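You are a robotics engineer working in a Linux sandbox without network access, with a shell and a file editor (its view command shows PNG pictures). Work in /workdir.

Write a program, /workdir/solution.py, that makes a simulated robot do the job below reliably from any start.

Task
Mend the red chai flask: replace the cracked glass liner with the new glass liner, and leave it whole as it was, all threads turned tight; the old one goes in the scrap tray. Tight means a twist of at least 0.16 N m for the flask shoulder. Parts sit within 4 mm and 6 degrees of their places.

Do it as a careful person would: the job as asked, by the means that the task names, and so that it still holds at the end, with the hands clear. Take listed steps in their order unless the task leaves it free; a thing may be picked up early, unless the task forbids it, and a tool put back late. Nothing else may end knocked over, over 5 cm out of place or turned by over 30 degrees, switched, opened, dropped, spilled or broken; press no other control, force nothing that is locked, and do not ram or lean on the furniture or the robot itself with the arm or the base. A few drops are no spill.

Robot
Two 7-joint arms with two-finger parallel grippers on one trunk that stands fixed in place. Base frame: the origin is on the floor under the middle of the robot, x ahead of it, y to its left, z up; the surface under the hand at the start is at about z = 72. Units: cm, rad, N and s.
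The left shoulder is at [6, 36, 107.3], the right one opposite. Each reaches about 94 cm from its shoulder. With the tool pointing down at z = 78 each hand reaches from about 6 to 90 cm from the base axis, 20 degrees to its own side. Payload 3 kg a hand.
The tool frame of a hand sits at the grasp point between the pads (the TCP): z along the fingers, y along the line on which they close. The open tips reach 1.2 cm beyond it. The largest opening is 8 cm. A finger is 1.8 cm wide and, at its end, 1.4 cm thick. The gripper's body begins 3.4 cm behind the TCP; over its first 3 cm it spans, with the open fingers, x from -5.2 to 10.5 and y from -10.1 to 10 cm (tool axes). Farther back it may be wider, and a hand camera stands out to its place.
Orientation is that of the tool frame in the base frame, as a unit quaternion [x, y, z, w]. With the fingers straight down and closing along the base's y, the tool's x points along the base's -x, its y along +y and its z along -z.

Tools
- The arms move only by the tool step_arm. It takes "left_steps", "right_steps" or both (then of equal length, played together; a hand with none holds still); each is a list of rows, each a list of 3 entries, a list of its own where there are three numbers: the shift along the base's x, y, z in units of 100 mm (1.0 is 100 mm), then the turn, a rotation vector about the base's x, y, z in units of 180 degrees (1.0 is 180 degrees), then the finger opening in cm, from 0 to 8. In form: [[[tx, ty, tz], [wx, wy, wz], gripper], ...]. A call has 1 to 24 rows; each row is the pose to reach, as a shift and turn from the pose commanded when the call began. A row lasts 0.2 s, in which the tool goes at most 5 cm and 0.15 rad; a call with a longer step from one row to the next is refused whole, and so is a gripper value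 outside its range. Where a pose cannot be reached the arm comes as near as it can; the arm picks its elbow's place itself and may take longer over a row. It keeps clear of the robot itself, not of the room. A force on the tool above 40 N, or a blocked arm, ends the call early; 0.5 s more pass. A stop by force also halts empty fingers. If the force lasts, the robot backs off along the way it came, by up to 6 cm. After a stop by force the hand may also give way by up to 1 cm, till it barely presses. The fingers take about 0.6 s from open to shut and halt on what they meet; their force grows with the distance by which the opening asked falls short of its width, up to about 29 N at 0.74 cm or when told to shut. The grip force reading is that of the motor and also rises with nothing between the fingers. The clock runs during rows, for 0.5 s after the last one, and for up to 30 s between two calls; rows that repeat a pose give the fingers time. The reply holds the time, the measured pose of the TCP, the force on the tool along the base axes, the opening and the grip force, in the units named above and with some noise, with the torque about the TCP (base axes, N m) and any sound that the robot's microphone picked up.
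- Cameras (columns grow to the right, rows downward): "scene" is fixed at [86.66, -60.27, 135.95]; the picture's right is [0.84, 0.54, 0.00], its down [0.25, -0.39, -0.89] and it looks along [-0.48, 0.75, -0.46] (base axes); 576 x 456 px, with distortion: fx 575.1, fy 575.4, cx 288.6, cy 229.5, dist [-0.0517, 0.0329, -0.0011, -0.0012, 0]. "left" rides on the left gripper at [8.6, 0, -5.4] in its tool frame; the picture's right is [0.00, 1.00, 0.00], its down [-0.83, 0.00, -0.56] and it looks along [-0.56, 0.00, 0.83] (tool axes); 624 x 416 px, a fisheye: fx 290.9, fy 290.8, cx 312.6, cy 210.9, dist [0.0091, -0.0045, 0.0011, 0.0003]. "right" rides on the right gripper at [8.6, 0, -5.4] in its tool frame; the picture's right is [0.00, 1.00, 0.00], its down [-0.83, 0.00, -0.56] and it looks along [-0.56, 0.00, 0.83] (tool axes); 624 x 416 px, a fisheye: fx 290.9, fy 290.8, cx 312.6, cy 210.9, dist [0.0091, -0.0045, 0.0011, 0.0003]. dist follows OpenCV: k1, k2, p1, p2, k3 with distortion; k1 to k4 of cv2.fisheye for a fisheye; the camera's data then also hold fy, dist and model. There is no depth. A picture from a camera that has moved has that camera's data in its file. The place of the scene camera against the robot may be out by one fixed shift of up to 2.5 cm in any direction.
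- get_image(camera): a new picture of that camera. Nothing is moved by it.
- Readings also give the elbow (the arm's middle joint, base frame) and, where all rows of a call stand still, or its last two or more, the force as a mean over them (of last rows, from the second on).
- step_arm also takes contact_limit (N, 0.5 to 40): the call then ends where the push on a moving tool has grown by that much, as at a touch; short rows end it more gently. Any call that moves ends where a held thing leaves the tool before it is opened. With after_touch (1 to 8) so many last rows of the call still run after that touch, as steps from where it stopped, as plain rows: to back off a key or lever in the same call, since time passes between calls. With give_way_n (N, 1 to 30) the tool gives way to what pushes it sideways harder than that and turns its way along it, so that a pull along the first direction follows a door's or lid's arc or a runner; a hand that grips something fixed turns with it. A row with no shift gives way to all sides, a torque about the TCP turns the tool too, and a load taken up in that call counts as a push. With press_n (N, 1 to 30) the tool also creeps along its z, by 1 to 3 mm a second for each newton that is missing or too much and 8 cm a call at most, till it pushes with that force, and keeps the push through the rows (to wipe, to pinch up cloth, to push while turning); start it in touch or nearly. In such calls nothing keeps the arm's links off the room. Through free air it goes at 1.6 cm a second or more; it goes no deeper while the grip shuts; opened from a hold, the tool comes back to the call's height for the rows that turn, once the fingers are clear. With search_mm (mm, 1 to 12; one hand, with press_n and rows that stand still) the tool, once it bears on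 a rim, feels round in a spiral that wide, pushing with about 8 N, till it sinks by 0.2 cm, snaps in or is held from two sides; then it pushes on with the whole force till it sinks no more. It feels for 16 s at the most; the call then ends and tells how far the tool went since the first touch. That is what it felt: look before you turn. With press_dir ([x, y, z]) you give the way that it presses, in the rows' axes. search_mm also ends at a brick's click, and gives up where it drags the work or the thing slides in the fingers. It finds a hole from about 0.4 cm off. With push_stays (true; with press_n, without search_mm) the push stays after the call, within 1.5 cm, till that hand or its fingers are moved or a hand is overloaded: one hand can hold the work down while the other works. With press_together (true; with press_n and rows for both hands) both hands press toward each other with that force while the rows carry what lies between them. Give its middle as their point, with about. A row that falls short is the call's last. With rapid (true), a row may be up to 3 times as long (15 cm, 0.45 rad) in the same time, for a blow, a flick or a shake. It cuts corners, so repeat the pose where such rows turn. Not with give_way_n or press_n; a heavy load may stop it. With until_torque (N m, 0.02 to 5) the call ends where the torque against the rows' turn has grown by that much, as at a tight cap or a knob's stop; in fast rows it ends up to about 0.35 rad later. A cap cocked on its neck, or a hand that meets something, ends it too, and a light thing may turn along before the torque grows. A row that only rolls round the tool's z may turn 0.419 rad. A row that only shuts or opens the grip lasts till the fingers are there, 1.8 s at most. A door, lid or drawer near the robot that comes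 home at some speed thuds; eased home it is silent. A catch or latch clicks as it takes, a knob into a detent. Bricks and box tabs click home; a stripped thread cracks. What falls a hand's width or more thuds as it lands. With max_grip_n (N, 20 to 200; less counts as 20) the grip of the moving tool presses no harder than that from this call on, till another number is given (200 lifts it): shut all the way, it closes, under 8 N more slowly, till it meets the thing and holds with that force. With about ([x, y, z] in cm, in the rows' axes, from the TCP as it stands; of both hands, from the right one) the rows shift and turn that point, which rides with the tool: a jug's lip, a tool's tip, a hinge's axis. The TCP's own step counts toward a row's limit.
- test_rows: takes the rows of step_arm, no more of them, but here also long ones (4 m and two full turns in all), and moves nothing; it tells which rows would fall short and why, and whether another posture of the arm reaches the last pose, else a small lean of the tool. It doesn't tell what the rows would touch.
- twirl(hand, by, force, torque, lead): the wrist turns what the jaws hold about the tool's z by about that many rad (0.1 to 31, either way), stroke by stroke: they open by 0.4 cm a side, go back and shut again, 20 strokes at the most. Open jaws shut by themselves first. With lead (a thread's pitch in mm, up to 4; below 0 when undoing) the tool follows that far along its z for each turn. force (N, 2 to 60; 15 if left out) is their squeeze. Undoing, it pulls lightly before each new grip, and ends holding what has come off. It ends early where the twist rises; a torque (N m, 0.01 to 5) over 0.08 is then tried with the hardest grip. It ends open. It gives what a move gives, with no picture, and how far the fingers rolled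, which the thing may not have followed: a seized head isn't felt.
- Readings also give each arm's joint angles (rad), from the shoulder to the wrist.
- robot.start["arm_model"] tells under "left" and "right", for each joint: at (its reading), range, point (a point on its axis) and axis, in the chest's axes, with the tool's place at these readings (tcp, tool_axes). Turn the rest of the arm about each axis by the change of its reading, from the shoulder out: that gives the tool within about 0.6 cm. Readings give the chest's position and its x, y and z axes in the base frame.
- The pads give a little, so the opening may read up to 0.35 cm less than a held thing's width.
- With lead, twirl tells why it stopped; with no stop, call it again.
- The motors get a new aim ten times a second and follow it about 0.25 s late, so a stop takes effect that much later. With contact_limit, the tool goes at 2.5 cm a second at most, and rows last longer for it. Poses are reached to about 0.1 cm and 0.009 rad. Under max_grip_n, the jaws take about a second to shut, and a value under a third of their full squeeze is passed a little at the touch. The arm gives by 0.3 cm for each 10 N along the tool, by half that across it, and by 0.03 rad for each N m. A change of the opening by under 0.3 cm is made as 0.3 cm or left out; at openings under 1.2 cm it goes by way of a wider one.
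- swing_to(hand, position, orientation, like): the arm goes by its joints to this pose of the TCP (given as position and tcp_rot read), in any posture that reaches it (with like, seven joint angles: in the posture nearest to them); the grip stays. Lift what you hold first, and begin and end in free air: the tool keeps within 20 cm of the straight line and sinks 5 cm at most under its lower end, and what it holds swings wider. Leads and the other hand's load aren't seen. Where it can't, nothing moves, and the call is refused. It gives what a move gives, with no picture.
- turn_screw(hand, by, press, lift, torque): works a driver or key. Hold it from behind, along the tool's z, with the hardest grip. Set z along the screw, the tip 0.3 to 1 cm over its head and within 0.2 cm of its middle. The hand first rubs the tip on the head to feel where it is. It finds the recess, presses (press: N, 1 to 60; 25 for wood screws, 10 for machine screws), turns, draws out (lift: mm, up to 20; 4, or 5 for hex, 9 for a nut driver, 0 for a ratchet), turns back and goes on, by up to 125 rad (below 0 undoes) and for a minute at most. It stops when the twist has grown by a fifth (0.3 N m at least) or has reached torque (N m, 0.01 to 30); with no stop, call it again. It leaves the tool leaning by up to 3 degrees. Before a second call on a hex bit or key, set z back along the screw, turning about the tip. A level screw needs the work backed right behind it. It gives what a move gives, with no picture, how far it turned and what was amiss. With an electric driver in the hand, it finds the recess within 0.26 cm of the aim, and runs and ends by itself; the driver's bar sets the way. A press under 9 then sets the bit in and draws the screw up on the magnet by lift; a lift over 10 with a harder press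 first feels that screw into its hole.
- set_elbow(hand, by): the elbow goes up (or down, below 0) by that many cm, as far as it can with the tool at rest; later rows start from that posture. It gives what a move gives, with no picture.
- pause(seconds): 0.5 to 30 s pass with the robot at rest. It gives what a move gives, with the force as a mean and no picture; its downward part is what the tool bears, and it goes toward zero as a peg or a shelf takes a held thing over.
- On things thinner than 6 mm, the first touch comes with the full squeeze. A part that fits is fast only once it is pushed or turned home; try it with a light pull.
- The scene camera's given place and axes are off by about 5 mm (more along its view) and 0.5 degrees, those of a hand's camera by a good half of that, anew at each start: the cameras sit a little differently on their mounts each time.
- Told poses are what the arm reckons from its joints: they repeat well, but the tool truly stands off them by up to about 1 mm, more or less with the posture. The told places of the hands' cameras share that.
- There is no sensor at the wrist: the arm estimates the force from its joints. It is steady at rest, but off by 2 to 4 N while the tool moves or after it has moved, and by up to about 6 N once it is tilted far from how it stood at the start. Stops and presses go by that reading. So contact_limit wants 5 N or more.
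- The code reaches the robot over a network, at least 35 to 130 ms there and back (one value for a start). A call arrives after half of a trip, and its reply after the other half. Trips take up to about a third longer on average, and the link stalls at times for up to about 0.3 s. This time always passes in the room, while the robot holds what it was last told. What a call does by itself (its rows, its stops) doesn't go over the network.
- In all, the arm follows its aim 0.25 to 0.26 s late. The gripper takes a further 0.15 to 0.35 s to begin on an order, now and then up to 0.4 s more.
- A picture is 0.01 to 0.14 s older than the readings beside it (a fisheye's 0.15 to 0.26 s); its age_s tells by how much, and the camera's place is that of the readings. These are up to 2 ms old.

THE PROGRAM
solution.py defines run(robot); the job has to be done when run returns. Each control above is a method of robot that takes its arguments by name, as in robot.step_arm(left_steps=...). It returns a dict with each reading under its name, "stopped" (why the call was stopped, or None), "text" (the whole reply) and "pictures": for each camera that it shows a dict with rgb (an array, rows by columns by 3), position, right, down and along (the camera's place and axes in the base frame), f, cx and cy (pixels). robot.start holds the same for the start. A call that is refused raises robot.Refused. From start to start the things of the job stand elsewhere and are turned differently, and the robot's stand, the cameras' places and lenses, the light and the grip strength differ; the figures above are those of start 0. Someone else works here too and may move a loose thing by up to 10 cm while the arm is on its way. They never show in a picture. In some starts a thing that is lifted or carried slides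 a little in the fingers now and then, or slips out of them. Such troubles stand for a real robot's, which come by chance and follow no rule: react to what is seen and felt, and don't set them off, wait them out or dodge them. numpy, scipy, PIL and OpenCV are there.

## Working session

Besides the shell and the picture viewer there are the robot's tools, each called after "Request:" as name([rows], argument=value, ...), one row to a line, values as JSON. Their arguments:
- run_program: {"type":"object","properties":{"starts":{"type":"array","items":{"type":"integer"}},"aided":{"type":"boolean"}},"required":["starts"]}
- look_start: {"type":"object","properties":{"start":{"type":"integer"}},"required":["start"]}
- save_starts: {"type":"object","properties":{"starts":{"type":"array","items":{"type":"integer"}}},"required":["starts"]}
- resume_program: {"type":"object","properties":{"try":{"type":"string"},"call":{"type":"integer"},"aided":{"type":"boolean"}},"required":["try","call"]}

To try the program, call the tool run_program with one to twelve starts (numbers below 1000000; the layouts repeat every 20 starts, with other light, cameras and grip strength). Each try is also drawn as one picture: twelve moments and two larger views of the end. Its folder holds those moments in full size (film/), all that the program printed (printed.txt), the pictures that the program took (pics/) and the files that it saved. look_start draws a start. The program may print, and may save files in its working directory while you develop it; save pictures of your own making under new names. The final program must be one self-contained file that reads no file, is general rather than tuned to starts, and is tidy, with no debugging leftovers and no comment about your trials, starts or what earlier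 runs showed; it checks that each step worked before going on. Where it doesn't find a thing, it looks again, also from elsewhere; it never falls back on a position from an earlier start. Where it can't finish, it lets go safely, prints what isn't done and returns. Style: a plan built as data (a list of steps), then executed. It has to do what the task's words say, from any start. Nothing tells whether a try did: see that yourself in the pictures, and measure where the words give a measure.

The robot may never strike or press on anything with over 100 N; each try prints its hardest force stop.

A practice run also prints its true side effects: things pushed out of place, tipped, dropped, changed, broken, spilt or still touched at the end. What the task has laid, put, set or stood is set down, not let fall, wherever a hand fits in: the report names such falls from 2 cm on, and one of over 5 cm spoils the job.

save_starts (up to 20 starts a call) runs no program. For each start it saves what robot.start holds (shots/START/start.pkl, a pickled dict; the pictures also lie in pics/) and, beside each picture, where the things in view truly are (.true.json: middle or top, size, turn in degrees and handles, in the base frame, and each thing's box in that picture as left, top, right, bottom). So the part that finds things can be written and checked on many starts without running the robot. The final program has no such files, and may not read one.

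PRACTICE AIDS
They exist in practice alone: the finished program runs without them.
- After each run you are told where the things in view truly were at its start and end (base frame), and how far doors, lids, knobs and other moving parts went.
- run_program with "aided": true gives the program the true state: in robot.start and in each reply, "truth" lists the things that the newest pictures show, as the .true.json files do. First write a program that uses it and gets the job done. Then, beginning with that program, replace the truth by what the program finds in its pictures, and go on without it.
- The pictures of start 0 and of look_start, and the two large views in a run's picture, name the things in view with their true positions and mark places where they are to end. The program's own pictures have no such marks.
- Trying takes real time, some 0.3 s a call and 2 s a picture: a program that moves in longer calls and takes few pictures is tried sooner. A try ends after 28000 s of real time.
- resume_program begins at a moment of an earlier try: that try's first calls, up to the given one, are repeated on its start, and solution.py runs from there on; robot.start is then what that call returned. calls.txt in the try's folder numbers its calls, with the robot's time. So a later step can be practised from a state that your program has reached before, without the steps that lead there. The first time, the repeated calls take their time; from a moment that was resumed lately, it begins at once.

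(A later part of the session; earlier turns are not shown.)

```bash
cd /workdir && cat data.py t7.py t8.py tools.py mk.sh kit.py e10.py
```

```text
import pickle,glob,numpy as np
def logs(pat='runs/01[34]_*'):
    out=[]
    for d in sorted(glob.glob(pat)):
        L=pickle.load(open(d+'/log.pkl','rb'));T={}
        for e in L:
            e['pic']={k:(np.array(v) if isinstance(v,list) else v) for k,v in e['pic'].items()}
            for t in e['truth']: T[t['name']]=t
        out.append((d,L,T))
    return out
from data import *;from main import *;from tools import *
import time,types,sys
D=logs();ims=[]
for d,L,T in D:
    H={h:types.SimpleNamespace(camera_shift=np.zeros(3)) for h in('left','right')}
    V=[View(e['pic'],H[e['hand']]) for e in L]
    c=np.array(T['red flask cup']['centre']);c[2]=94.7;l=np.array(T['new glass liner']['centre']);l[2]=89.2;tr=np.array(T['scrap tray']['centre'])
    t=time.time()
    f=find_flask(V[:4]);s=f'{d[-2:]} flask {np.round(f-c,1)[:2]}'
    for h,ids in(('left',(4,5)),('right',(7,8))):
        A=[];b=[]
        for i in ids:
            p=locate(V[i],CUP,f,12);p,q=fit_height(V[i],CUP,p)
            A.append(np.c_[np.eye(3)[:,:2],-V[i].axes.T]);b.append(p[:3]-[0,0,94.7])
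        x=np.linalg.lstsq(np.vstack(A),np.hstack(b),rcond=None)[0];H[h].camera_shift=x[2:];s+=f' {h[0]} {np.round(x[:2]-c[:2],2)}'
    t1=time.time()
    p=spot_in_views(V[:4],NEW_LINER,np.array([55,0,89.2]),45);s+=f' liner {None if p is None else np.round(p-l,1)[:2]}'
    t2=time.time()
    for i in(9,10):
        p=locate(V[i],NEW_LINER,l+[3,-2,0],12);s+=f' {None if p is None else np.round(p-l,2)[:2]}'
    s+=f' handle {find_handle(V[4:6],c)} {find_handle(V[5:6],c)}'
    t3=time.time()
    r,q=find_tray(V[:9],c+[0,-30,0],30);s+=f' false {q:.2f}';r,q=find_tray(V[:9],c,30);s+=f' tray {q:.2f} '+('None' if r is None else f"{np.round(r[0]-tr,1)[:2]} {r[1]-T['scrap tray']['yaw']-90}")
    t4=time.time()
    r,q=find_tray(V[5:6],tr+[2,2,0],12);s+=f' {q:.2f} '+('None' if r is None else f"{np.round(r[0]-tr,1)[:2]} {r[1]-T['scrap tray']['yaw']-90}")
    print(s,np.round([t1-t,t2-t1,t3-t2,t4-t3],1))
    mov=(apart(CELLS,c)<5.5)|(apart(CELLS,c+[0,-6,0])<3.5)|box_cells(tr,T['scrap tray']['yaw']+90,TRAY_SIZE+2.5)
    bare,cl=map_table(V[:9],mov)
    ims.append(np.dstack([mov*120,bare*200,cl*255]).astype(np.uint8)[::-1].copy())
sheet(ims,'tmp/a.png',7,1.3)
from data import *;from main import *;from tools import *
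import types
D=logs();ims=[]
for d,L,T in D:
    H=types.SimpleNamespace(camera_shift=np.zeros(3));V=[View(e['pic'],H) for e in L]
    c=np.array(T['red flask cup']['centre']);c[2]=94.7;l=np.array(T['new glass liner']['centre']);l[2]=89.2
    A=[];b=[]
    for i in (7,8):
        p=locate(V[i],CUP,c,12);p,q=fit_height(V[i],CUP,p);A.append(np.c_[np.eye(3)[:,:2],-V[i].axes.T]);b.append(p[:3]-[0,0,94.7])
    x=np.linalg.lstsq(np.vstack(A),np.hstack(b),rcond=None)[0];H.camera_shift=x[2:]
    s=d[-2:]+str(np.round(x[2:],2))
    for i in(9,10):
        pl=grid(l-16,l+16,0.1,89.2);sc=likeness(V[i],NEW_LINER,pl);near=apart(pl,l)<1
        f=pl.reshape(-1,3)[(sc*~near).argmax()];t=pl.reshape(-1,3)[(sc*near).argmax()]
        s+=' | %.2f %.2f sup %.2f %.2f'%(sc[near].max(),sc[~near].max(),fit_level(V[i],NEW_LINER,t)[1],fit_level(V[i],NEW_LINER,f)[1])
        if d[-2:]=='20': ims+=[np.exp(V[i].read(V[i].image,pl))[:,:,::-1].clip(0,255).astype(np.uint8),np.dstack([(sc*500).clip(0,255)]*2+[V[i].shows('grey',pl)*100]).astype(np.uint8)]
    print(s)
sheet(ims,'tmp/a.png',4,1.4)
import cv2,numpy as np,sys
def sheet(paths,out,cols=3,scale=1.0,labels=None):
    ims=[cv2.imread(p) if isinstance(p,str) else p for p in paths]
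    ims=[cv2.resize(i,None,fx=scale,fy=scale,interpolation=cv2.INTER_CUBIC if scale>1 else cv2.INTER_AREA) for i in ims]
    h=max(i.shape[0] for i in ims);w=max(i.shape[1] for i in ims)
    rows=(len(ims)+cols-1)//cols
    S=np.zeros((rows*h,cols*w,3),np.uint8)
    for k,i in enumerate(ims):
        i=i.copy()
        l=labels[k] if labels else (paths[k][-28:] if isinstance(paths[k],str) else str(k))
        cv2.putText(i,l,(4,14),0,0.45,(0,0,0),3);cv2.putText(i,l,(4,14),0,0.45,(0,255,255),1)
        S[k//cols*h:k//cols*h+i.shape[0],k%cols*w:k%cols*w+i.shape[1]]=i
    cv2.imwrite(out,S)
#!/bin/bash
cat kit.py $1 > solution.py
import numpy as np, cv2
from scipy.spatial.transform import Rotation as Rot
def down(yaw):
    return Rot.from_euler('z',yaw,degrees=True)*Rot.from_quat([0,1,0,0])
class K:
    def __init__(s,robot):
        s.r=robot; s.last=robot.start; s.truth={}; s.up(robot.start,quiet=True)
        s.g={'left':8.0,'right':8.0}
    def up(s,rep,quiet=False,tag=''):
        s.last={**s.last,**rep}
        for t in rep.get('truth',[]) or []:
            s.truth[t['name']]=t
        if not quiet: print('--',tag,'|',' | '.join(l for l in rep['text'].split('\n') if not any(w in l for w in('elbow','chest','joint ang','right_','ft_force'))))
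        return rep
    def pos(s,h): return np.array(s.last[h+'_position'])
    def rot(s,h): return Rot.from_quat(s.last[h+'_tcp_rot'])
    def rows(s,h,p,R=None,g=None,v=3.0,w=0.14,hold=0):
        d=np.array(p,float)-s.pos(h); rv=np.zeros(3) if R is None else (R*s.rot(h).inv()).as_rotvec()
        n=max(1,int(np.ceil(max(np.linalg.norm(d)/v,np.linalg.norm(rv)/w))))
        g=s.g[h] if g is None else g
        return n,[[list(d*k/n/10),list(rv*k/n/np.pi),g] for k in list(range(1,n+1))+[n]*hold]
    def go(s,h,p,R=None,g=None,v=3.0,w=0.14,hold=0,quiet=True,**kw):
        if g is not None: s.g[h]=g
        for _ in range(10):
            n,rows=s.rows(h,p,R,g,v,w,hold)
            rep=s.up(s.r.step_arm(**{h+'_steps':rows[:24]},**kw),quiet,f'go {h} {np.round(p,2)}')
            if rep['stopped']: print('STOPPED',rep['stopped'],[l for l in rep['text'].split('\n') if not l.startswith(('left','right','chest','time','stopped'))]); break
            if n<=24: break
        if quiet: print('go',h,np.round(p,2),'->',s.pos(h),'F',rep[h+'_ft_force'],'T',rep[h+'_wrist_torque'],'w',rep[h+'_gripper_width'],rep[h+'_grip_force'],[l for l in rep['text'].split('\n') if not l.startswith(('left','right','chest','time','stopped'))] or '')
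        return rep
    def grip(s,h,g,**kw):
        s.g[h]=g
        rep=s.up(s.r.step_arm(**{h+'_steps':[[[0,0,0],[0,0,0],g]]*2},**kw),True)
        print('grip',h,g,'->',s.pos(h),'F',rep[h+'_ft_force'],'T',rep[h+'_wrist_torque'],'w',rep[h+'_gripper_width'],rep[h+'_grip_force'])
        return rep
    def pic(s,c,show=True):
        rep=s.up(s.r.get_image(camera=c),True)
        if show:
            for t in rep.get('truth',[]) or []:
                if not any(k in t['name'] for k in('scrap','scale','ladle','spoon','bowl','pestle','mortar','jug')): print('   T',t['name'],t.get('centre'),t.get('yaw'),'tilt',t.get('tilt'),t.get('foot_top_z'))
        return rep['pictures'][c]
    def call(s,name,**kw):
        return s.up(getattr(s.r,name)(**kw),False,f'{name} {kw}')
def side(az,pitch,camup=True):
    a=np.radians(az);p=np.radians(pitch)
    z=np.array([-np.cos(a)*np.cos(p),-np.sin(a)*np.cos(p),-np.sin(p)])
    up=np.array([-np.cos(a)*np.sin(p),-np.sin(a)*np.sin(p),np.cos(p)])
    x=up if camup else -up
    return Rot.from_matrix(np.c_[x,np.cross(z,x),z])
class H:
    def __init__(s,k,h): s.k=k;s.h=h;s.yaw=0.0
    def go(s,p,yaw=None,v=4.0):
        k=s.k;h=s.h;p0=k.pos(h);y0=s.yaw;yaw=y0 if yaw is None else yaw
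        n=max(2,int(np.ceil(max(np.linalg.norm(np.array(p)-p0)/v,abs(yaw-y0)/7.5))))
        for a in range(0,n,24):
            rows=[];pc=k.pos(h);Rc=k.rot(h)
            for i in range(a+1,min(n,a+24)+1):
                t=i/n
                rows.append([list((p0+(np.array(p)-p0)*t-pc)/10),list((down(y0+(yaw-y0)*t)*Rc.inv()).as_rotvec()/np.pi),8.0])
            rep=k.up(k.r.step_arm(**{h+'_steps':rows}),True)
            if rep['stopped']: print('STOP',rep['stopped'])
        s.yaw=yaw
        if np.linalg.norm(k.pos(h)-p)>0.2: print('short',h,p,k.pos(h))
    def pic(s,tag):
        rep=s.k.up(s.k.r.get_image(camera=s.h),True)
        s.k.log.append(dict(tag=tag,hand=s.h,pic=rep['pictures'][s.h],truth=rep['truth'],pos=s.k.last[s.h+'_position'],rot=s.k.last[s.h+'_tcp_rot']))
        for t in rep['truth']:
            o=s.k.seen.get(t['name'])
            if 'centre' in t:
                if o is not None and np.linalg.norm(np.array(o)-t['centre'])>0.2: print('MOVED',tag,t['name'],o,t['centre'],s.k.last['time_s'])
                s.k.seen[t['name']]=t['centre']
def run(robot):
    import pickle
    k=K(robot);k.log=[];k.seen={t['name']:t['centre'] for t in robot.start['truth'] if 'centre' in t}
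    L=H(k,'left');R=H(k,'right')
    L.go([36,22,110]);R.go([36,-20,110])
    L.pic('s1');R.pic('s1')
    L.go([54,24,110],-90);L.pic('s2')
    R.go([50,-26,110],90);R.pic('s2')
    c=np.array(k.truth['red flask cup']['centre'])[:2];l=np.array(k.truth['new glass liner']['centre'])[:2];t=np.array(k.truth['scrap tray']['centre'])[:2]
    print('flask',c,'liner',np.round(l-c,1),'tray',np.round(t-c,1),k.truth['scrap tray']['yaw'],k.truth['flask casing']['yaw'])
    R.go([48,-36,110],0)
    L.go([*c,103],-90);L.pic('cup')
    L.go([*c,103],0);L.pic('cup')
    L.go([c[0]+8,c[1]+17,103],0);L.pic('park')
    L.go([45,36,110],0)
    R.go([*c,103],90);R.pic('cup')
    R.go([*c,103],0);R.pic('cup')
    R.go([*l,103],0);R.go([*l,97.5],0);R.pic('liner')
    R.go([*l,97.5],90);R.pic('liner')
    pickle.dump(k.log,open('log.pkl','wb'))
```

```bash
cd /workdir && cat e6.py; echo ------; cat e8.py; echo ------; cat e9.py; ls runs/008_start4 runs/009_start15; cat shots/0/*scene*.true.json 2>/dev/null | head -80; ls shots shots/0
```

```text
def run(robot):
    k=K(robot)
    c=np.array(k.truth['red flask cup']['centre'])
    R=side(90,0,False)
    k.go('left',[c[0],c[1]+16,105],side(90,60,False))
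    k.go('left',[c[0],c[1]+12,92],R)
    k.go('left',[c[0],c[1]+6,85.8],R)
    k.go('left',[c[0],c[1]+0.5,85.7],R,v=1)
    k.grip('left',0)
    k.go('right',[c[0],c[1],103],down(0))
    k.go('right',[c[0],c[1],92.5],down(0),v=1.5)
    k.grip('right',0)
    k.pic('scene')
    # turn slowly and log the torque
    p=k.pos('right')
    for a in [1,2,3,4,6,8,12,16,24,40]:
        k.go('right',p,down(a),w=0.03,hold=2)
    k.pic('scene')
    k.call('twirl',hand='right',by=-15,force=25,lead=-3)
    k.pic('scene')
    k.g['right']=0
    k.go('right',k.pos('right')+[0,0,6],v=0.5)
    k.go('right',k.pos('right')+[8,0,2],down(0),v=2)
    k.pic('scene')
    k.pic('right')
------
def run(robot):
    k=K(robot); k.g={'left':5,'right':0}
    c=np.array([54.45,13.0]); cp=[67,31]; sp=[76,30]; tp=[49.4,27.7]; lp=[42.3,9.3]
    P=lambda xy,z:[xy[0],xy[1],z]
    k.go('left',P(c,89.0),down(-90),v=1.5)
    k.grip('left',0,max_grip_n=200)
    k.go('left',P(c,104),down(-90),v=1.5)
    k.pic('right')
    k.go('left',P(tp,104),down(-90),v=2)
    k.go('left',P(tp,90),down(-90),v=2)
    k.go('left',P(tp,88),down(-90),v=0.5,contact_limit=5)
    k.grip('left',5.5)
    k.go('left',P(tp,98),down(-90));k.pic('left')
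    k.go('left',P(c,98),down(0));k.pic('left',False)
    k.go('left',P(lp,98),down(0));k.pic('left',False)
    k.go('left',P(lp,88.4),down(0),v=1.5);k.pic('left',False)
    k.grip('left',0)
    k.go('left',P(lp,103.5),down(0),v=1.5)
    k.go('left',P(c+[0.3,0],103.5),down(0),v=1.5);k.pic('left');k.pic('right',False)
    k.go('left',P(c+[0.3,0],99),down(0),v=0.5,contact_limit=5);k.pic('right')
    k.go('left',P(c+[0.3,0],88.5),down(0),v=0.5,contact_limit=5);k.pic('right')
    k.grip('left',6)
    k.go('left',P(c,98),down(0));k.pic('left')
    k.go('left',P(cp,98),down(0))
    k.go('left',P(cp,79.3),down(0),v=2)
    k.grip('left',0)
    k.go('left',P(cp,93),down(0),v=2)
    k.go('left',P(c,93),down(0),v=2);k.pic('left')
    k.go('left',P(c,89.5),down(0),v=0.5,contact_limit=5);k.pic('left')
    k.grip('left',6)
    k.go('left',P(c,98),down(0),g=8);k.pic('left')
    k.go('left',P(sp,98),down(0))
    k.go('left',P(sp,78.3),down(0),v=2)
    k.grip('left',0)
    k.go('left',P(sp,98),down(0),v=2)
    k.go('left',P(c,98),down(0),v=2)
    k.go('left',P(c,94),down(0),v=1,contact_limit=5)
    k.go('left',P(c,90.5),down(0),v=0.5,contact_limit=5);k.pic('right')
    for i in range(3):
        rep=k.call('twirl',hand='left',by=20,force=20,lead=4,torque=0.2)
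        k.pic('right')
        if rep['stopped']: break
------
def run(robot):
    k=K(robot); k.g={'left':7,'right':0}
    def sh():
        rep=k.up(k.r.get_image(camera='right'),True)
        print('    ',[(t['name'],t['centre'],t['yaw'],t['tilt']) for t in rep['truth'] if t['name'] in('flask shoulder','flask casing')])
    for t in [0.2,0.3,0.45,0.7,1.0]:
        rep=k.call('twirl',hand='left',by=1.0,force=25,lead=4,torque=t)
        sh()
runs/008_start4:
calls.txt
film
film.png
pics
printed.txt
solution.py

runs/009_start15:
calls.txt
film
film.png
pics
printed.txt
solution.py
shots:
0
1
10
11
12
13
14
15
16
17
18
19
2
3
4
5
6
7
8
9

shots/0:
pics
start.pkl
```

View /workdir/start0/pics/000_scene.png

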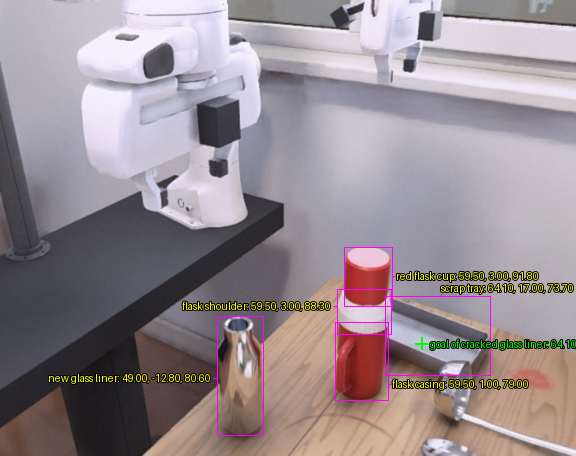

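```bash
cd /workdir && cat e7.py; cut -c1-260 runs/008_start4/printed.txt | head -70; echo; cut -c1-300 runs/009_start15/printed.txt | head -90
```

```text
def run(robot):
    k=K(robot)
    c=np.array(k.truth['red flask cup']['centre'])[:2]
    P=lambda xy,z:[xy[0],xy[1],z]
    R=side(-90,10)
    k.go('right',[c[0],c[1]-22,100],side(-90,70))
    k.go('right',[c[0],c[1]-22,92],R)
    k.go('right',[c[0],c[1]-14,81],R,g=4)
    k.go('right',[c[0],c[1]-6.8,79.3],R,v=1)
    k.grip('right',0)
    k.go('left',P(c,100),down(0))
    k.go('left',P(c,92.3),down(0),v=1.5)
    k.grip('left',0)
    k.pic('right')
    for z in np.arange(92.5,95.6,0.3):
        k.go('left',P(c,z),down(0),hold=2)
    k.pic('right')
    k.go('left',P(c,101),down(0),v=1)
    k.pic('left')
    cp=[67,31]
    k.go('left',P(cp,101),down(0))
    k.go('left',P(cp,76.5),down(0))
    k.go('left',P(cp,74.5),down(0),v=0.5,contact_limit=5)
    k.grip('left',8)
    k.go('left',P(cp,85),down(0)); k.pic('left')
    k.go('left',P(cp,101),down(0))
    k.go('left',P(c,101),down(0)); k.pic('left')
    k.go('left',P(c,96),down(0)); k.pic('left',False)
    k.go('left',P(c,90.9),down(0),v=1,contact_limit=8); k.pic('left',False)
    k.grip('left',0)
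    k.pic('left')
    k.call('twirl',hand='left',by=-25,force=25,lead=-3)
    k.pic('right')
    k.g['left']=0
    p=k.pos('left')
    k.go('left',p+[0,0,2],v=0.5)
    k.go('left',p+[0,0,7],v=1)
    k.go('left',p+[0,0,8],down(0))
    k.pic('left')
    sp=[76,30]
    k.go('left',P(sp,100),down(0))
    k.go('left',P(sp,79.5),down(0))
    k.go('left',P(sp,77),down(0),v=0.5,contact_limit=5)
    k.grip('left',8)
    k.go('left',P(sp,87),down(0)); k.pic('left')
    k.go('left',P(sp,101),down(0))
    k.go('left',P(c,98),down(0),g=6); k.pic('left')
    k.go('left',P(c,98),down(-90)); k.pic('left',False)
    k.go('left',P(c,90),down(-90),v=1.5)
    k.grip('left',4.1)
    k.go('left',P(c,94),down(-90),v=1)
    k.go('left',P(cp,94),down(0))
    k.go('left',P(cp,80),down(0))
    k.go('left',P(cp,78),down(0),v=0.5,contact_limit=5)
    k.grip('left',6)
    k.go('left',P(cp,87),down(0)); k.pic('left')
    k.go('left',P(cp,101),down(0))
    k.go('left',P(c,98),down(-90),g=5); k.pic('left')
    k.go('left',P(c,89.2),down(-90),v=1.5); k.pic('left',False)
    k.grip('left',0,max_grip_n=20)
    k.go('left',P(c,91),down(-90),v=0.3)
    k.pic('left')
    k.go('left',P(c,104),down(-90),v=1.5)
    k.pic('right')
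    tp=[49.4,27.7]
    k.go('left',P(tp,104),down(-90),v=2)
    k.pic('scene')
    k.go('left',P(tp,90),down(-90),v=2)
    k.go('left',P(tp,88),down(-90),v=0.5,contact_limit=5)
    k.grip('left',5)
    k.go('left',P(tp,98),down(-90));k.pic('left')
    k.go('left',P(c,98),down(-90));k.pic('left')
go left [ 49.5  19.  105. ] -> [ 49.48  19.03 105.  ] F [1.3, -2.2, 0.1] T [0.34, 0.09, -0.29] w 8.0 0.0 q [0.377, -0.26, -0.145, 2.47, 0.618, 0.899, -1.717]
go left [49.5 15.  92. ] -> [49.52 14.97 91.98] F [1.0, -5.3, -0.8] T [0.17, 0.02, -0.38] w 8.0 0.1 q [0.298, 0.403, -0.293, 2.405, 1.635, 1.67, -2.789]
go left [49.5  9.  85.8] -> [49.46  9.04 85.81] F [0.8, -5.1, 1.4] T [0.33, 0.07, -0.17] w 8.0 0.1 q [0.368, 0.583, -0.215, 2.318, 1.782, 1.635, -2.875]
go left [49.5  3.5 85.7] -> [49.52  3.5  85.67] F [-0.6, -5.0, 1.6] T [0.46, 0.08, -0.11] w 8.0 0.1 q [0.421, 0.599, -0.14, 2.278, 1.883, 1.564, -2.861]
grip left 0 -> [49.49  3.48 85.68] F [-0.8, -5.1, 0.6] T [0.4, 0.1, -0.04] w 7.24 38.5
go right [ 49.5   3.  103. ] -> [ 49.41   3.03 102.99] F [0.7, -1.2, 2.5] T [0.15, -0.06, 0.01] w 8.0 0.1 q [0.407, 0.155, 0.339, 1.99, -0.063, 1.007, 0.777]
go right [49.5  3.  92.5] -> [49.58  2.99 92.55] F [-1.0, -0.5, 1.5] T [-0.04, -0.09, -0.07] w 8.0 0.0 q [0.424, 0.311, 0.314, 2.077, -0.134, 0.775, 0.822]
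grip right 0 -> [49.59  3.   92.53] F [-1.2, -0.7, 1.6] T [0.03, -0.11, -0.04] w 6.16 38.3
   T new glass liner [50.5, -22.6, 80.6] -39.0 tilt 0 [72.0, 89.2]
   T flask shoulder [49.5, 3.0, 88.3] -90.0 tilt 0 [84.6, 92.0]
   T red flask cup [49.5, 3.0, 91.8] -90.0 tilt 0 [88.8, 94.7]
   T flask casing [49.5, 1.0, 79.0] -90.0 tilt 0 [72.0, 86.0]
go right [49.59  3.   92.53] -> [49.59  2.99 92.53] F [-2.1, -1.3, 2.0] T [0.05, -0.15, -0.24] w 6.16 38.0 q [0.422, 0.311, 0.316, 2.077, -0.136, 0.773, 0.808]
go right [49.59  3.   92.53] -> [49.59  2.99 92.53] F [-2.5, -0.9, 1.2] T [0.05, -0.1, -0.15] w 6.16 37.8 q [0.421, 0.311, 0.318, 2.077, -0.138, 0.773, 0.791]
go right [49.59  3.   92.53] -> [49.59  3.   92.53] F [-0.1, -2.3, 0.7] T [0.31, 0.05, -0.18] w 6.16 37.6 q [0.417, 0.311, 0.321, 2.077, -0.14, 0.773, 0.764]
go right [49.59  3.   92.53] -> [49.59  3.   92.53] F [0.0, -2.6, 1.0] T [0.38, 0.01, -0.19] w 6.16 38.0 q [0.415, 0.311, 0.323, 2.077, -0.14, 0.773, 0.759]
go right [49.59  3.   92.53] -> [49.59  3.   92.53] F [0.5, -0.7, 0.2] T [0.15, 0.13, -0.08] w 6.16 37.8 q [0.41, 0.312, 0.328, 2.077, -0.141, 0.773, 0.719]
go right [49.59  3.   92.53] -> [49.59  3.   92.53] F [0.5, 0.5, 0.8] T [0.18, 0.04, -0.11] w 6.16 38.1 q [0.407, 0.312, 0.333, 2.077, -0.143, 0.773, 0.688]
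go right [49.59  3.   92.53] -> [49.59  3.01 92.53] F [-0.9, -2.4, 1.3] T [0.38, -0.08, 0.03] w 6.16 38.0 q [0.398, 0.314, 0.342, 2.077, -0.148, 0.775, 0.621]
go right [49.59  3.   92.53] -> [49.59  3.01 92.53] F [-1.1, -0.8, 0.6] T [0.1, 0.03, -0.03] w 6.16 38.4 q [0.389, 0.314, 0.353, 2.077, -0.152, 0.775, 0.553]
go right [49.59  3.   92.53] -> [49.59  3.03 92.53] F [-0.7, -2.3, 1.8] T [0.31, 0.06, -0.07] w 6.16 37.9 q [0.37, 0.316, 0.37, 2.075, -0.161, 0.775, 0.422]
go right [49.59  3.   92.53] -> [49.56  3.01 92.53] F [1.1, -0.2, 0.4] T [0.05, -0.17, -0.06] w 6.16 37.9 q [0.333, 0.319, 0.408, 2.079, -0.18, 0.775, 0.155]
   T new glass liner [50.5, -22.6, 80.6] -39.0 tilt 0 [72.0, 89.2]
   T flask shoulder [49.5, 2.9, 88.3] -90.0 tilt 0 [84.6, 92.0]
   T red flask cup [49.5, 2.9, 91.8] -50.0 tilt 0 [88.8, 94.7]
   T flask casing [49.5, 0.9, 79.0] -90.0 tilt 0 [72.0, 86.0]
-- twirl {'hand': 'right', 'by': -15, 'force': 25, 'lead': -3} | time_s: 45.8 | left_position: [49.51, 3.51, 85.67] | left_tcp_rot: [0.499, 0.501, -0.499, 0.501] | left_ft_force: [-0.8, -4.4, -0.1] | left_mean force: [-0.47, -4.45, 0.42] | left_wrist_torque: [
   T new glass liner [50.5, -22.6, 80.6] -39.0 tilt 0 [72.0, 89.2]
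   T flask shoulder [49.5, 3.0, 88.3] -90.0 tilt 0 [84.6, 92.0]
   T red flask cup [49.5, 3.0, 91.8] -38.0 tilt 0 [88.8, 94.7]
   T flask casing [49.5, 1.0, 79.0] -90.0 tilt 0 [72.0, 86.0]
go right [49.54  3.01 98.58] -> [49.62  2.99 98.58] F [-0.4, -0.7, 1.1] T [0.08, -0.1, -0.23] w 6.12 38.3 q [0.243, 0.229, 0.508, 2.037, -0.136, 0.906, -0.38]
go right [ 57.62   2.99 100.58] -> [ 57.57   3.   100.55] F [-0.9, -2.0, 0.3] T [0.12, -0.05, 0.19] w 6.12 37.6 q [0.37, 0.375, 0.312, 1.752, -0.126, 1.042, 0.73]
   T new glass liner [50.5, -22.6, 80.6] -39.0 tilt 0 [72.0, 89.2]
   T flask stopper [49.5, 3.0, 92.3] -90.0 tilt 0 [90.6, 93.9]
   T flask shoulder [49.5, 3.0, 88.3] -90.0 tilt 0 [84.6, 92.0]
   T red flask cup [57.6, 3.0, 99.2] -107.0 tilt 1 [96.2, 102.2]
   T flask casing [49.5, 1.0, 79.0] -90.0 tilt 0 [72.0, 86.0]
   T new glass liner [50.5, -22.6, 80.6] -39.0 tilt 0 [72.0, 89.2]
   T flask stopper [49.5, 3.0, 92.3] -90.0 tilt 0 [90.6, 93.9]
   T flask shoulder [49.5, 3.0, 88.3] -90.0 tilt 0 [84.6, 92.0]
   T red flask cup [57.6, 3.0, 99.2] -107.0 tilt 1 [96.2, 102.2]
   T flask casing [49.5, 1.0, 79.0] -90.0 tilt 0 [72.0, 86.0]

go right [ 54.5  -9.  100. ] -> [54.52 -9.   99.98] F [1.4, -0.6, 3.1] T [-0.08, 0.26, 0.16] w 8.0 0.2 q [0.449, 0.052, -0.005, 2.246, 0.476, 0.745, 1.681]
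go right [54.5 -9.  92. ] -> [54.52 -8.98 92.05] F [5.5, -3.2, 2.3] T [-0.1, 0.17, 0.62] w 8.0 0.1 q [0.168, 0.393, 0.01, 2.26, 1.644, 1.328, 0.494]
go right [54.5 -1.  81. ] -> [54.44 -0.98 80.98] F [5.1, -4.4, 2.9] T [-0.12, 0.15, 0.56] w 4.0 0.1 q [0.271, 0.717, 0.072, 2.065, 1.801, 1.251, 0.344]
go right [54.5  6.2 79.3] -> [54.49  6.18 79.27] F [5.7, -5.2, 2.6] T [-0.15, 0.14, 0.66] w 4.0 0.0 q [0.346, 0.813, 0.138, 1.936, 1.887, 1.154, 0.347]
grip right 0 -> [54.49  6.18 79.27] F [5.3, -5.2, 2.6] T [-0.13, 0.15, 0.64] w 1.15 29.5
go left [ 54.5  13.  100. ] -> [54.51 13.01 99.98] F [-3.1, 0.6, 1.4] T [-0.06, -0.24, 0.1] w 8.0 0.0 q [0.171, 0.054, 0.274, 2.199, -0.021, 0.892, 0.459]
go left [54.5 13.  92.3] -> [54.46 13.01 92.27] F [-1.7, -0.4, -0.4] T [-0.01, -0.14, 0.11] w 8.0 0.1 q [0.18, 0.185, 0.264, 2.258, -0.073, 0.707, 0.496]
grip left 0 -> [54.47 13.01 92.31] F [-1.6, -0.5, -0.4] T [-0.01, -0.14, 0.11] w 6.18 29.1
   T new glass liner [42.3, 9.3, 80.6] 93.0 tilt 0 [72.0, 89.2]
   T flask shoulder [54.5, 13.0, 88.3] -90.0 tilt 0 [84.6, 92.0]
   T red flask cup [54.5, 13.0, 91.8] -90.0 tilt 0 [88.8, 94.7]
   T flask casing [54.5, 11.0, 79.0] -90.0 tilt 0 [72.0, 86.0]
go left [54.5 13.  92.5] -> [54.5  12.99 92.33] F [-1.3, -0.8, -5.4] T [0.02, -0.15, 0.12] w 6.18 28.9 q [0.18, 0.183, 0.262, 2.258, -0.075, 0.707, 0.496]
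go left [54.5 13.  92.8] -> [54.49 12.99 92.62] F [-0.3, -0.9, -10.6] T [0.25, -0.1, 0.06] w 6.18 28.9 q [0.183, 0.18, 0.262, 2.257, -0.08, 0.716, 0.503]
go left [54.5 13.  93.1] -> [54.56 12.95 93.51] F [-0.7, 2.4, 0.5] T [-0.34, -0.04, 0.02] w 6.18 28.8 q [0.173, 0.162, 0.269, 2.251, -0.042, 0.731, 0.473]
go left [54.5 13.  93.4] -> [54.5  13.03 93.34] F [0.8, 2.8, 0.2] T [-0.28, 0.14, 0.07] w 6.18 28.7 q [0.176, 0.164, 0.265, 2.253, -0.061, 0.731, 0.478]
go left [54.5 13.  93.7] -> [54.5  13.04 93.65] F [-0.2, 1.6, -1.2] T [-0.21, 0.03, 0.04] w 6.18 29.2 q [0.18, 0.157, 0.265, 2.255, -0.068, 0.731, 0.496]
go left [54.5 13.  94. ] -> [54.45 12.98 94.12] F [1.4, -0.1, -1.1] T [-0.06, 0.1, 0.11] w 6.18 29.4 q [0.178, 0.15, 0.267, 2.251, -0.056, 0.747, 0.485]
go left [54.5 13.  94.3] -> [54.5  13.04 94.23] F [1.5, 2.1, -1.7] T [-0.2, 0.14, -0.02] w 6.18 28.2 q [0.176, 0.148, 0.267, 2.25, -0.056, 0.75, 0.476]
go left [54.5 13.  94.6] -> [54.51 12.98 94.63] F [-1.4, -0.9, -2.1] T [0.04, -0.07, 0.03] w 6.18 29.3 q [0.178, 0.143, 0.267, 2.241, -0.058, 0.766, 0.485]
go left [54.5 13.  94.9] -> [54.53 12.97 94.86] F [-2.2, -2.1, -1.4] T [0.13, -0.14, 0.02] w 6.18 28.7 q [0.178, 0.14, 0.267, 2.239, -0.056, 0.773, 0.483]
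go left [54.5 13.  95.2] -> [54.51 12.98 95.19] F [-0.8, -0.2, -1.9] T [0.04, 0.0, -0.01] w 6.18 28.8 q [0.176, 0.129, 0.269, 2.244, -0.045, 0.77, 0.476]
go left [54.5 13.  95.5] -> [54.52 13.   95.54] F [-1.7, -0.3, -1.0] T [0.0, -0.1, 0.05] w 6.18 28.2 q [0.175, 0.124, 0.269, 2.243, -0.042, 0.778, 0.466]
   T new glass liner [42.3, 9.3, 80.6] 93.0 tilt 0 [72.0, 89.2]
   T flask shoulder [54.6, 13.0, 88.3] -91.0 tilt 0 [84.6, 92.0]
   T red flask cup [54.5, 13.0, 95.0] -91.0 tilt 0 [92.0, 98.0]
   T flask casing [54.5, 11.0, 79.0] -91.0 tilt 0 [72.0, 86.0]
go left [ 54.5  13.  101. ] -> [ 54.41  13.05 100.97] F [-1.8, 1.4, -0.6] T [-0.2, -0.18, -0.07] w 6.21 28.5 q [0.173, 0.038, 0.272, 2.19, -0.016, 0.918, 0.456]
   T new glass liner [42.3, 9.3, 80.6] 93.0 tilt 0 [72.0, 89.2]
   T flask stopper [54.5, 13.0, 92.3] -91.0 tilt 0 [90.6, 93.9]
   T flask shoulder [54.6, 13.0, 88.3] -91.0 tilt 0 [84.6, 92.0]
   T red flask cup [54.4, 13.0, 100.4] -90.0 tilt 0 [97.5, 103.4]
   T flask casing [54.5, 11.0, 79.0] -91.0 tilt 0 [72.0, 86.0]
go left [ 67  31 101] -> [ 67.02  31.01 100.97] F [-0.9, 1.1, -0.9] T [-0.16, 0.01, 0.07] w 6.21 29.0 q [-0.019, 0.25, 0.108, 1.906, -0.03, 0.983, 0.099]
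go left [67.  31.  76.5] -> [67.04 30.95 76.5 ] F [-2.1, 0.0, 0.7] T [-0.1, -0.1, 0.05] w 6.21 28.6 q [0.012, 0.686, 0.068, 1.944, -0.084, 0.513, 0.136]
STOPPED stopped in row 5 (left hand): the force on the tool changed by as much as was asked; the commanded pose now lies on the row's line, as far along as the tool got time_s: 38.4
left_position: [67.03, 31.01, 75.47]
left_tcp_rot: [0.001, 1.0, -0.001, 0.001]
left_ft_force: [0.9, 0.2, 0.9]
left_wrist_torque: [-0.06, 0.14, 0.0]
left_gripper_width: 6.21
left_grip_force: 29.3
left_joint angles: [0.014, 0.709, 0.065, 1.936, -0.086, 0.497, 0.136]
left_elbow: [32.81, 35.12, 125.89]
right_position: [54.46, 6.16, 79.3]
right_tcp_rot: [0.542, 0.543, 0.454, -0.454]
right_ft_force: [5.4, -4.4, 4.1]
right_wrist_torque: [-0.27, 0.05, 0.62]
right_gripper_width: 1.15
right_grip_force: 28.6
right_joint angles: [0.346, 0.812, 0.138, 1.936, 1.887, 1.15, 0.349]
right_elbow: [32.49, -25.3, 123.07]
left joints allow a turn about the tool's z of: [4.363, -2.618]
chest position: [0.01, -0.01, 107.3]
chest axes: [[1.0, 0.0, 0.0], [0.0, 1.0, 0.0], [0.0, 0.0, 1.0]]
stopped in row 5 (left hand): the force on the tool changed by as much as was asked; the commanded pose now lies on the row's line, as far along as the tool got
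go left [67.  31.  74.5] -> [67.03 31.01 75.47] F [0.9, 0.2, 0.9] T [-0.06, 0.14, 0.0] w 6.21 29.3 q [0.014, 0.709, 0.065, 1.936, -0.086, 0.497, 0.136]
grip left 8 -> [67.03 31.   75.47] F [0.5, 0.9, 0.2] T [-0.16, 0.11, 0.02] w 8.0 0.0
go left [67 31 85] -> [66.95 31.03 85.  ] F [-0.7, 1.4, 0.1] T [-0.15, -0.05, 0.08] w 8.0 0.0 q [0.0, 0.503, 0.082, 1.984, -0.056, 0.658, 0.122]
   T new glass liner [42.3, 9.3, 80.6] 93.0 tilt 0 [72.0, 89.2]
   T flask shoulder [54.6, 13.0, 88.3] -91.0 tilt 0 [84.6, 92.0]
   T red flask cup [67.1, 31.0, 74.9] -90.0 tilt 0 [72.0, 77.9]
   T flask casing [54.5, 11.0, 79.0] -91.0 tilt 0 [72.0, 86.0]
   T garlic bulb [104.0, 33.0, 76.8] -171.0 tilt 0 [74.2, 79.3]
go left [ 67  31 101] -> [ 67.03  31.01 100.94] F [-0.9, 1.4, 1.3] T [-0.15, -0.13, -0.04] w 8.0 0.0 q [-0.005, 0.253, 0.094, 1.901, -0.03, 0.993, 0.099]
go left [ 54.5  13.  101. ] -> [ 54.46  12.95 101.08] F [-0.9, 1.3, 0.6] T [-0.26, -0.05, -0.06] w 8.0 0.1 q [0.195, 0.037, 0.251, 2.189, -0.017, 0.918, 0.457]
   T new glass liner [42.3, 9.3, 80.6] 93.0 tilt 0 [72.0, 89.2]
   T flask stopper [54.5, 13.0, 92.3] -91.0 tilt 0 [90.6, 93.9]
   T flask shoulder [54.6, 13.0, 88.3] -91.0 tilt 0 [84.6, 92.0]
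   T red flask cup [67.1, 31.0, 74.9] -90.0 tilt 0 [72.0, 77.9]
   T flask casing [54.5, 11.0, 79.0] -91.0 tilt 0 [72.0, 86.0]
go left [54.5 13.  96. ] -> [54.49 12.97 95.99] F [-1.6, 0.8, 2.1] T [-0.14, -0.13, 0.07] w 8.0 0.1 q [0.197, 0.115, 0.248, 2.239, -0.037, 0.787, 0.468]
go left [54.5 13.  90.9] -> [54.54 13.06 90.88] F [-2.5, 0.2, 0.6] T [-0.11, -0.24, 0.13] w 8.0 0.1 q [0.208, 0.215, 0.234, 2.258, -0.082, 0.681, 0.501]
grip left 0 -> [54.54 13.02 90.91] F [-2.5, -0.9, 1.0] T [-0.07, -0.23, 0.12] w 5.47 29.3
   T new glass liner [42.3, 9.3, 80.6] 93.0 tilt 0 [72.0, 89.2]
   T flask stopper [54.5, 13.0, 92.3] -91.0 tilt 0 [90.6, 93.9]
   T flask shoulder [54.6, 13.0, 88.3] -91.0 tilt 0 [84.6, 92.0]
   T red flask cup [67.1, 31.0, 74.9] -90.0 tilt 0 [72.0, 77.9]
   T flask casing [54.5, 11.0, 79.0] -91.0 tilt 0 [72.0, 86.0]
-- twirl {'hand': 'left', 'by': -25, 'force': 25, 'lead': -3} | time_s: 113.6 | left_position: [54.44, 13.01, 91.76] | left_tcp_rot: [-0.574, 0.819, -0.002, -0.003] | left_ft_force: [-1.2, 1.2, -0.2] | left_mean force: [-1.29, 1.14, -0.13] | left_wrist_torque: [-0.21, 0.02, 0.06] | left_gripper_widt
   T new glass liner [42.3, 9.3, 80.6] 93.0 tilt 0 [72.0, 89.2]
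   T flask stopper [54.4, 13.0, 93.1] -21.0 tilt 0 [91.4, 94.7]
   T flask shoulder [54.4, 13.0, 89.1] -21.0 tilt 0 [85.4, 92.8]
   T red flask cup [67.1, 31.0, 74.9] -90.0 tilt 0 [72.0, 77.9]
   T flask casing [54.5, 11.0, 79.0] -90.0 tilt 0 [72.0, 86.0]
go left [54.44 13.01 93.76] -> [54.48 12.97 93.73] F [-2.5, 2.3, -2.9] T [-0.26, -0.23, 0.01] w 5.44 29.2 q [0.375, 0.152, 0.066, 2.251, -0.009, 0.737, 1.672]
go left [54.44 13.01 98.76] -> [54.44 13.07 98.76] F [-0.1, -0.2, -2.9] T [-0.02, 0.03, 0.01] w 5.44 28.6 q [0.374, 0.066, 0.07, 2.217, -0.002, 0.859, 1.665]
go left [54.44 13.01 99.76] -> [54.46 13.03 99.83] F [-3.4, 0.2, -3.4] T [-0.05, -0.18, -0.06] w 5.44 29.0 q [0.333, 0.054, 0.11, 2.201, -0.002, 0.892, 0.447]
   T new glass liner [42.3, 9.3, 80.6] 93.0 tilt 0 [72.0, 89.2]
   T flask stopper [54.4, 13.0, 100.5] -90.0 tilt 0 [98.8, 102.1]
```

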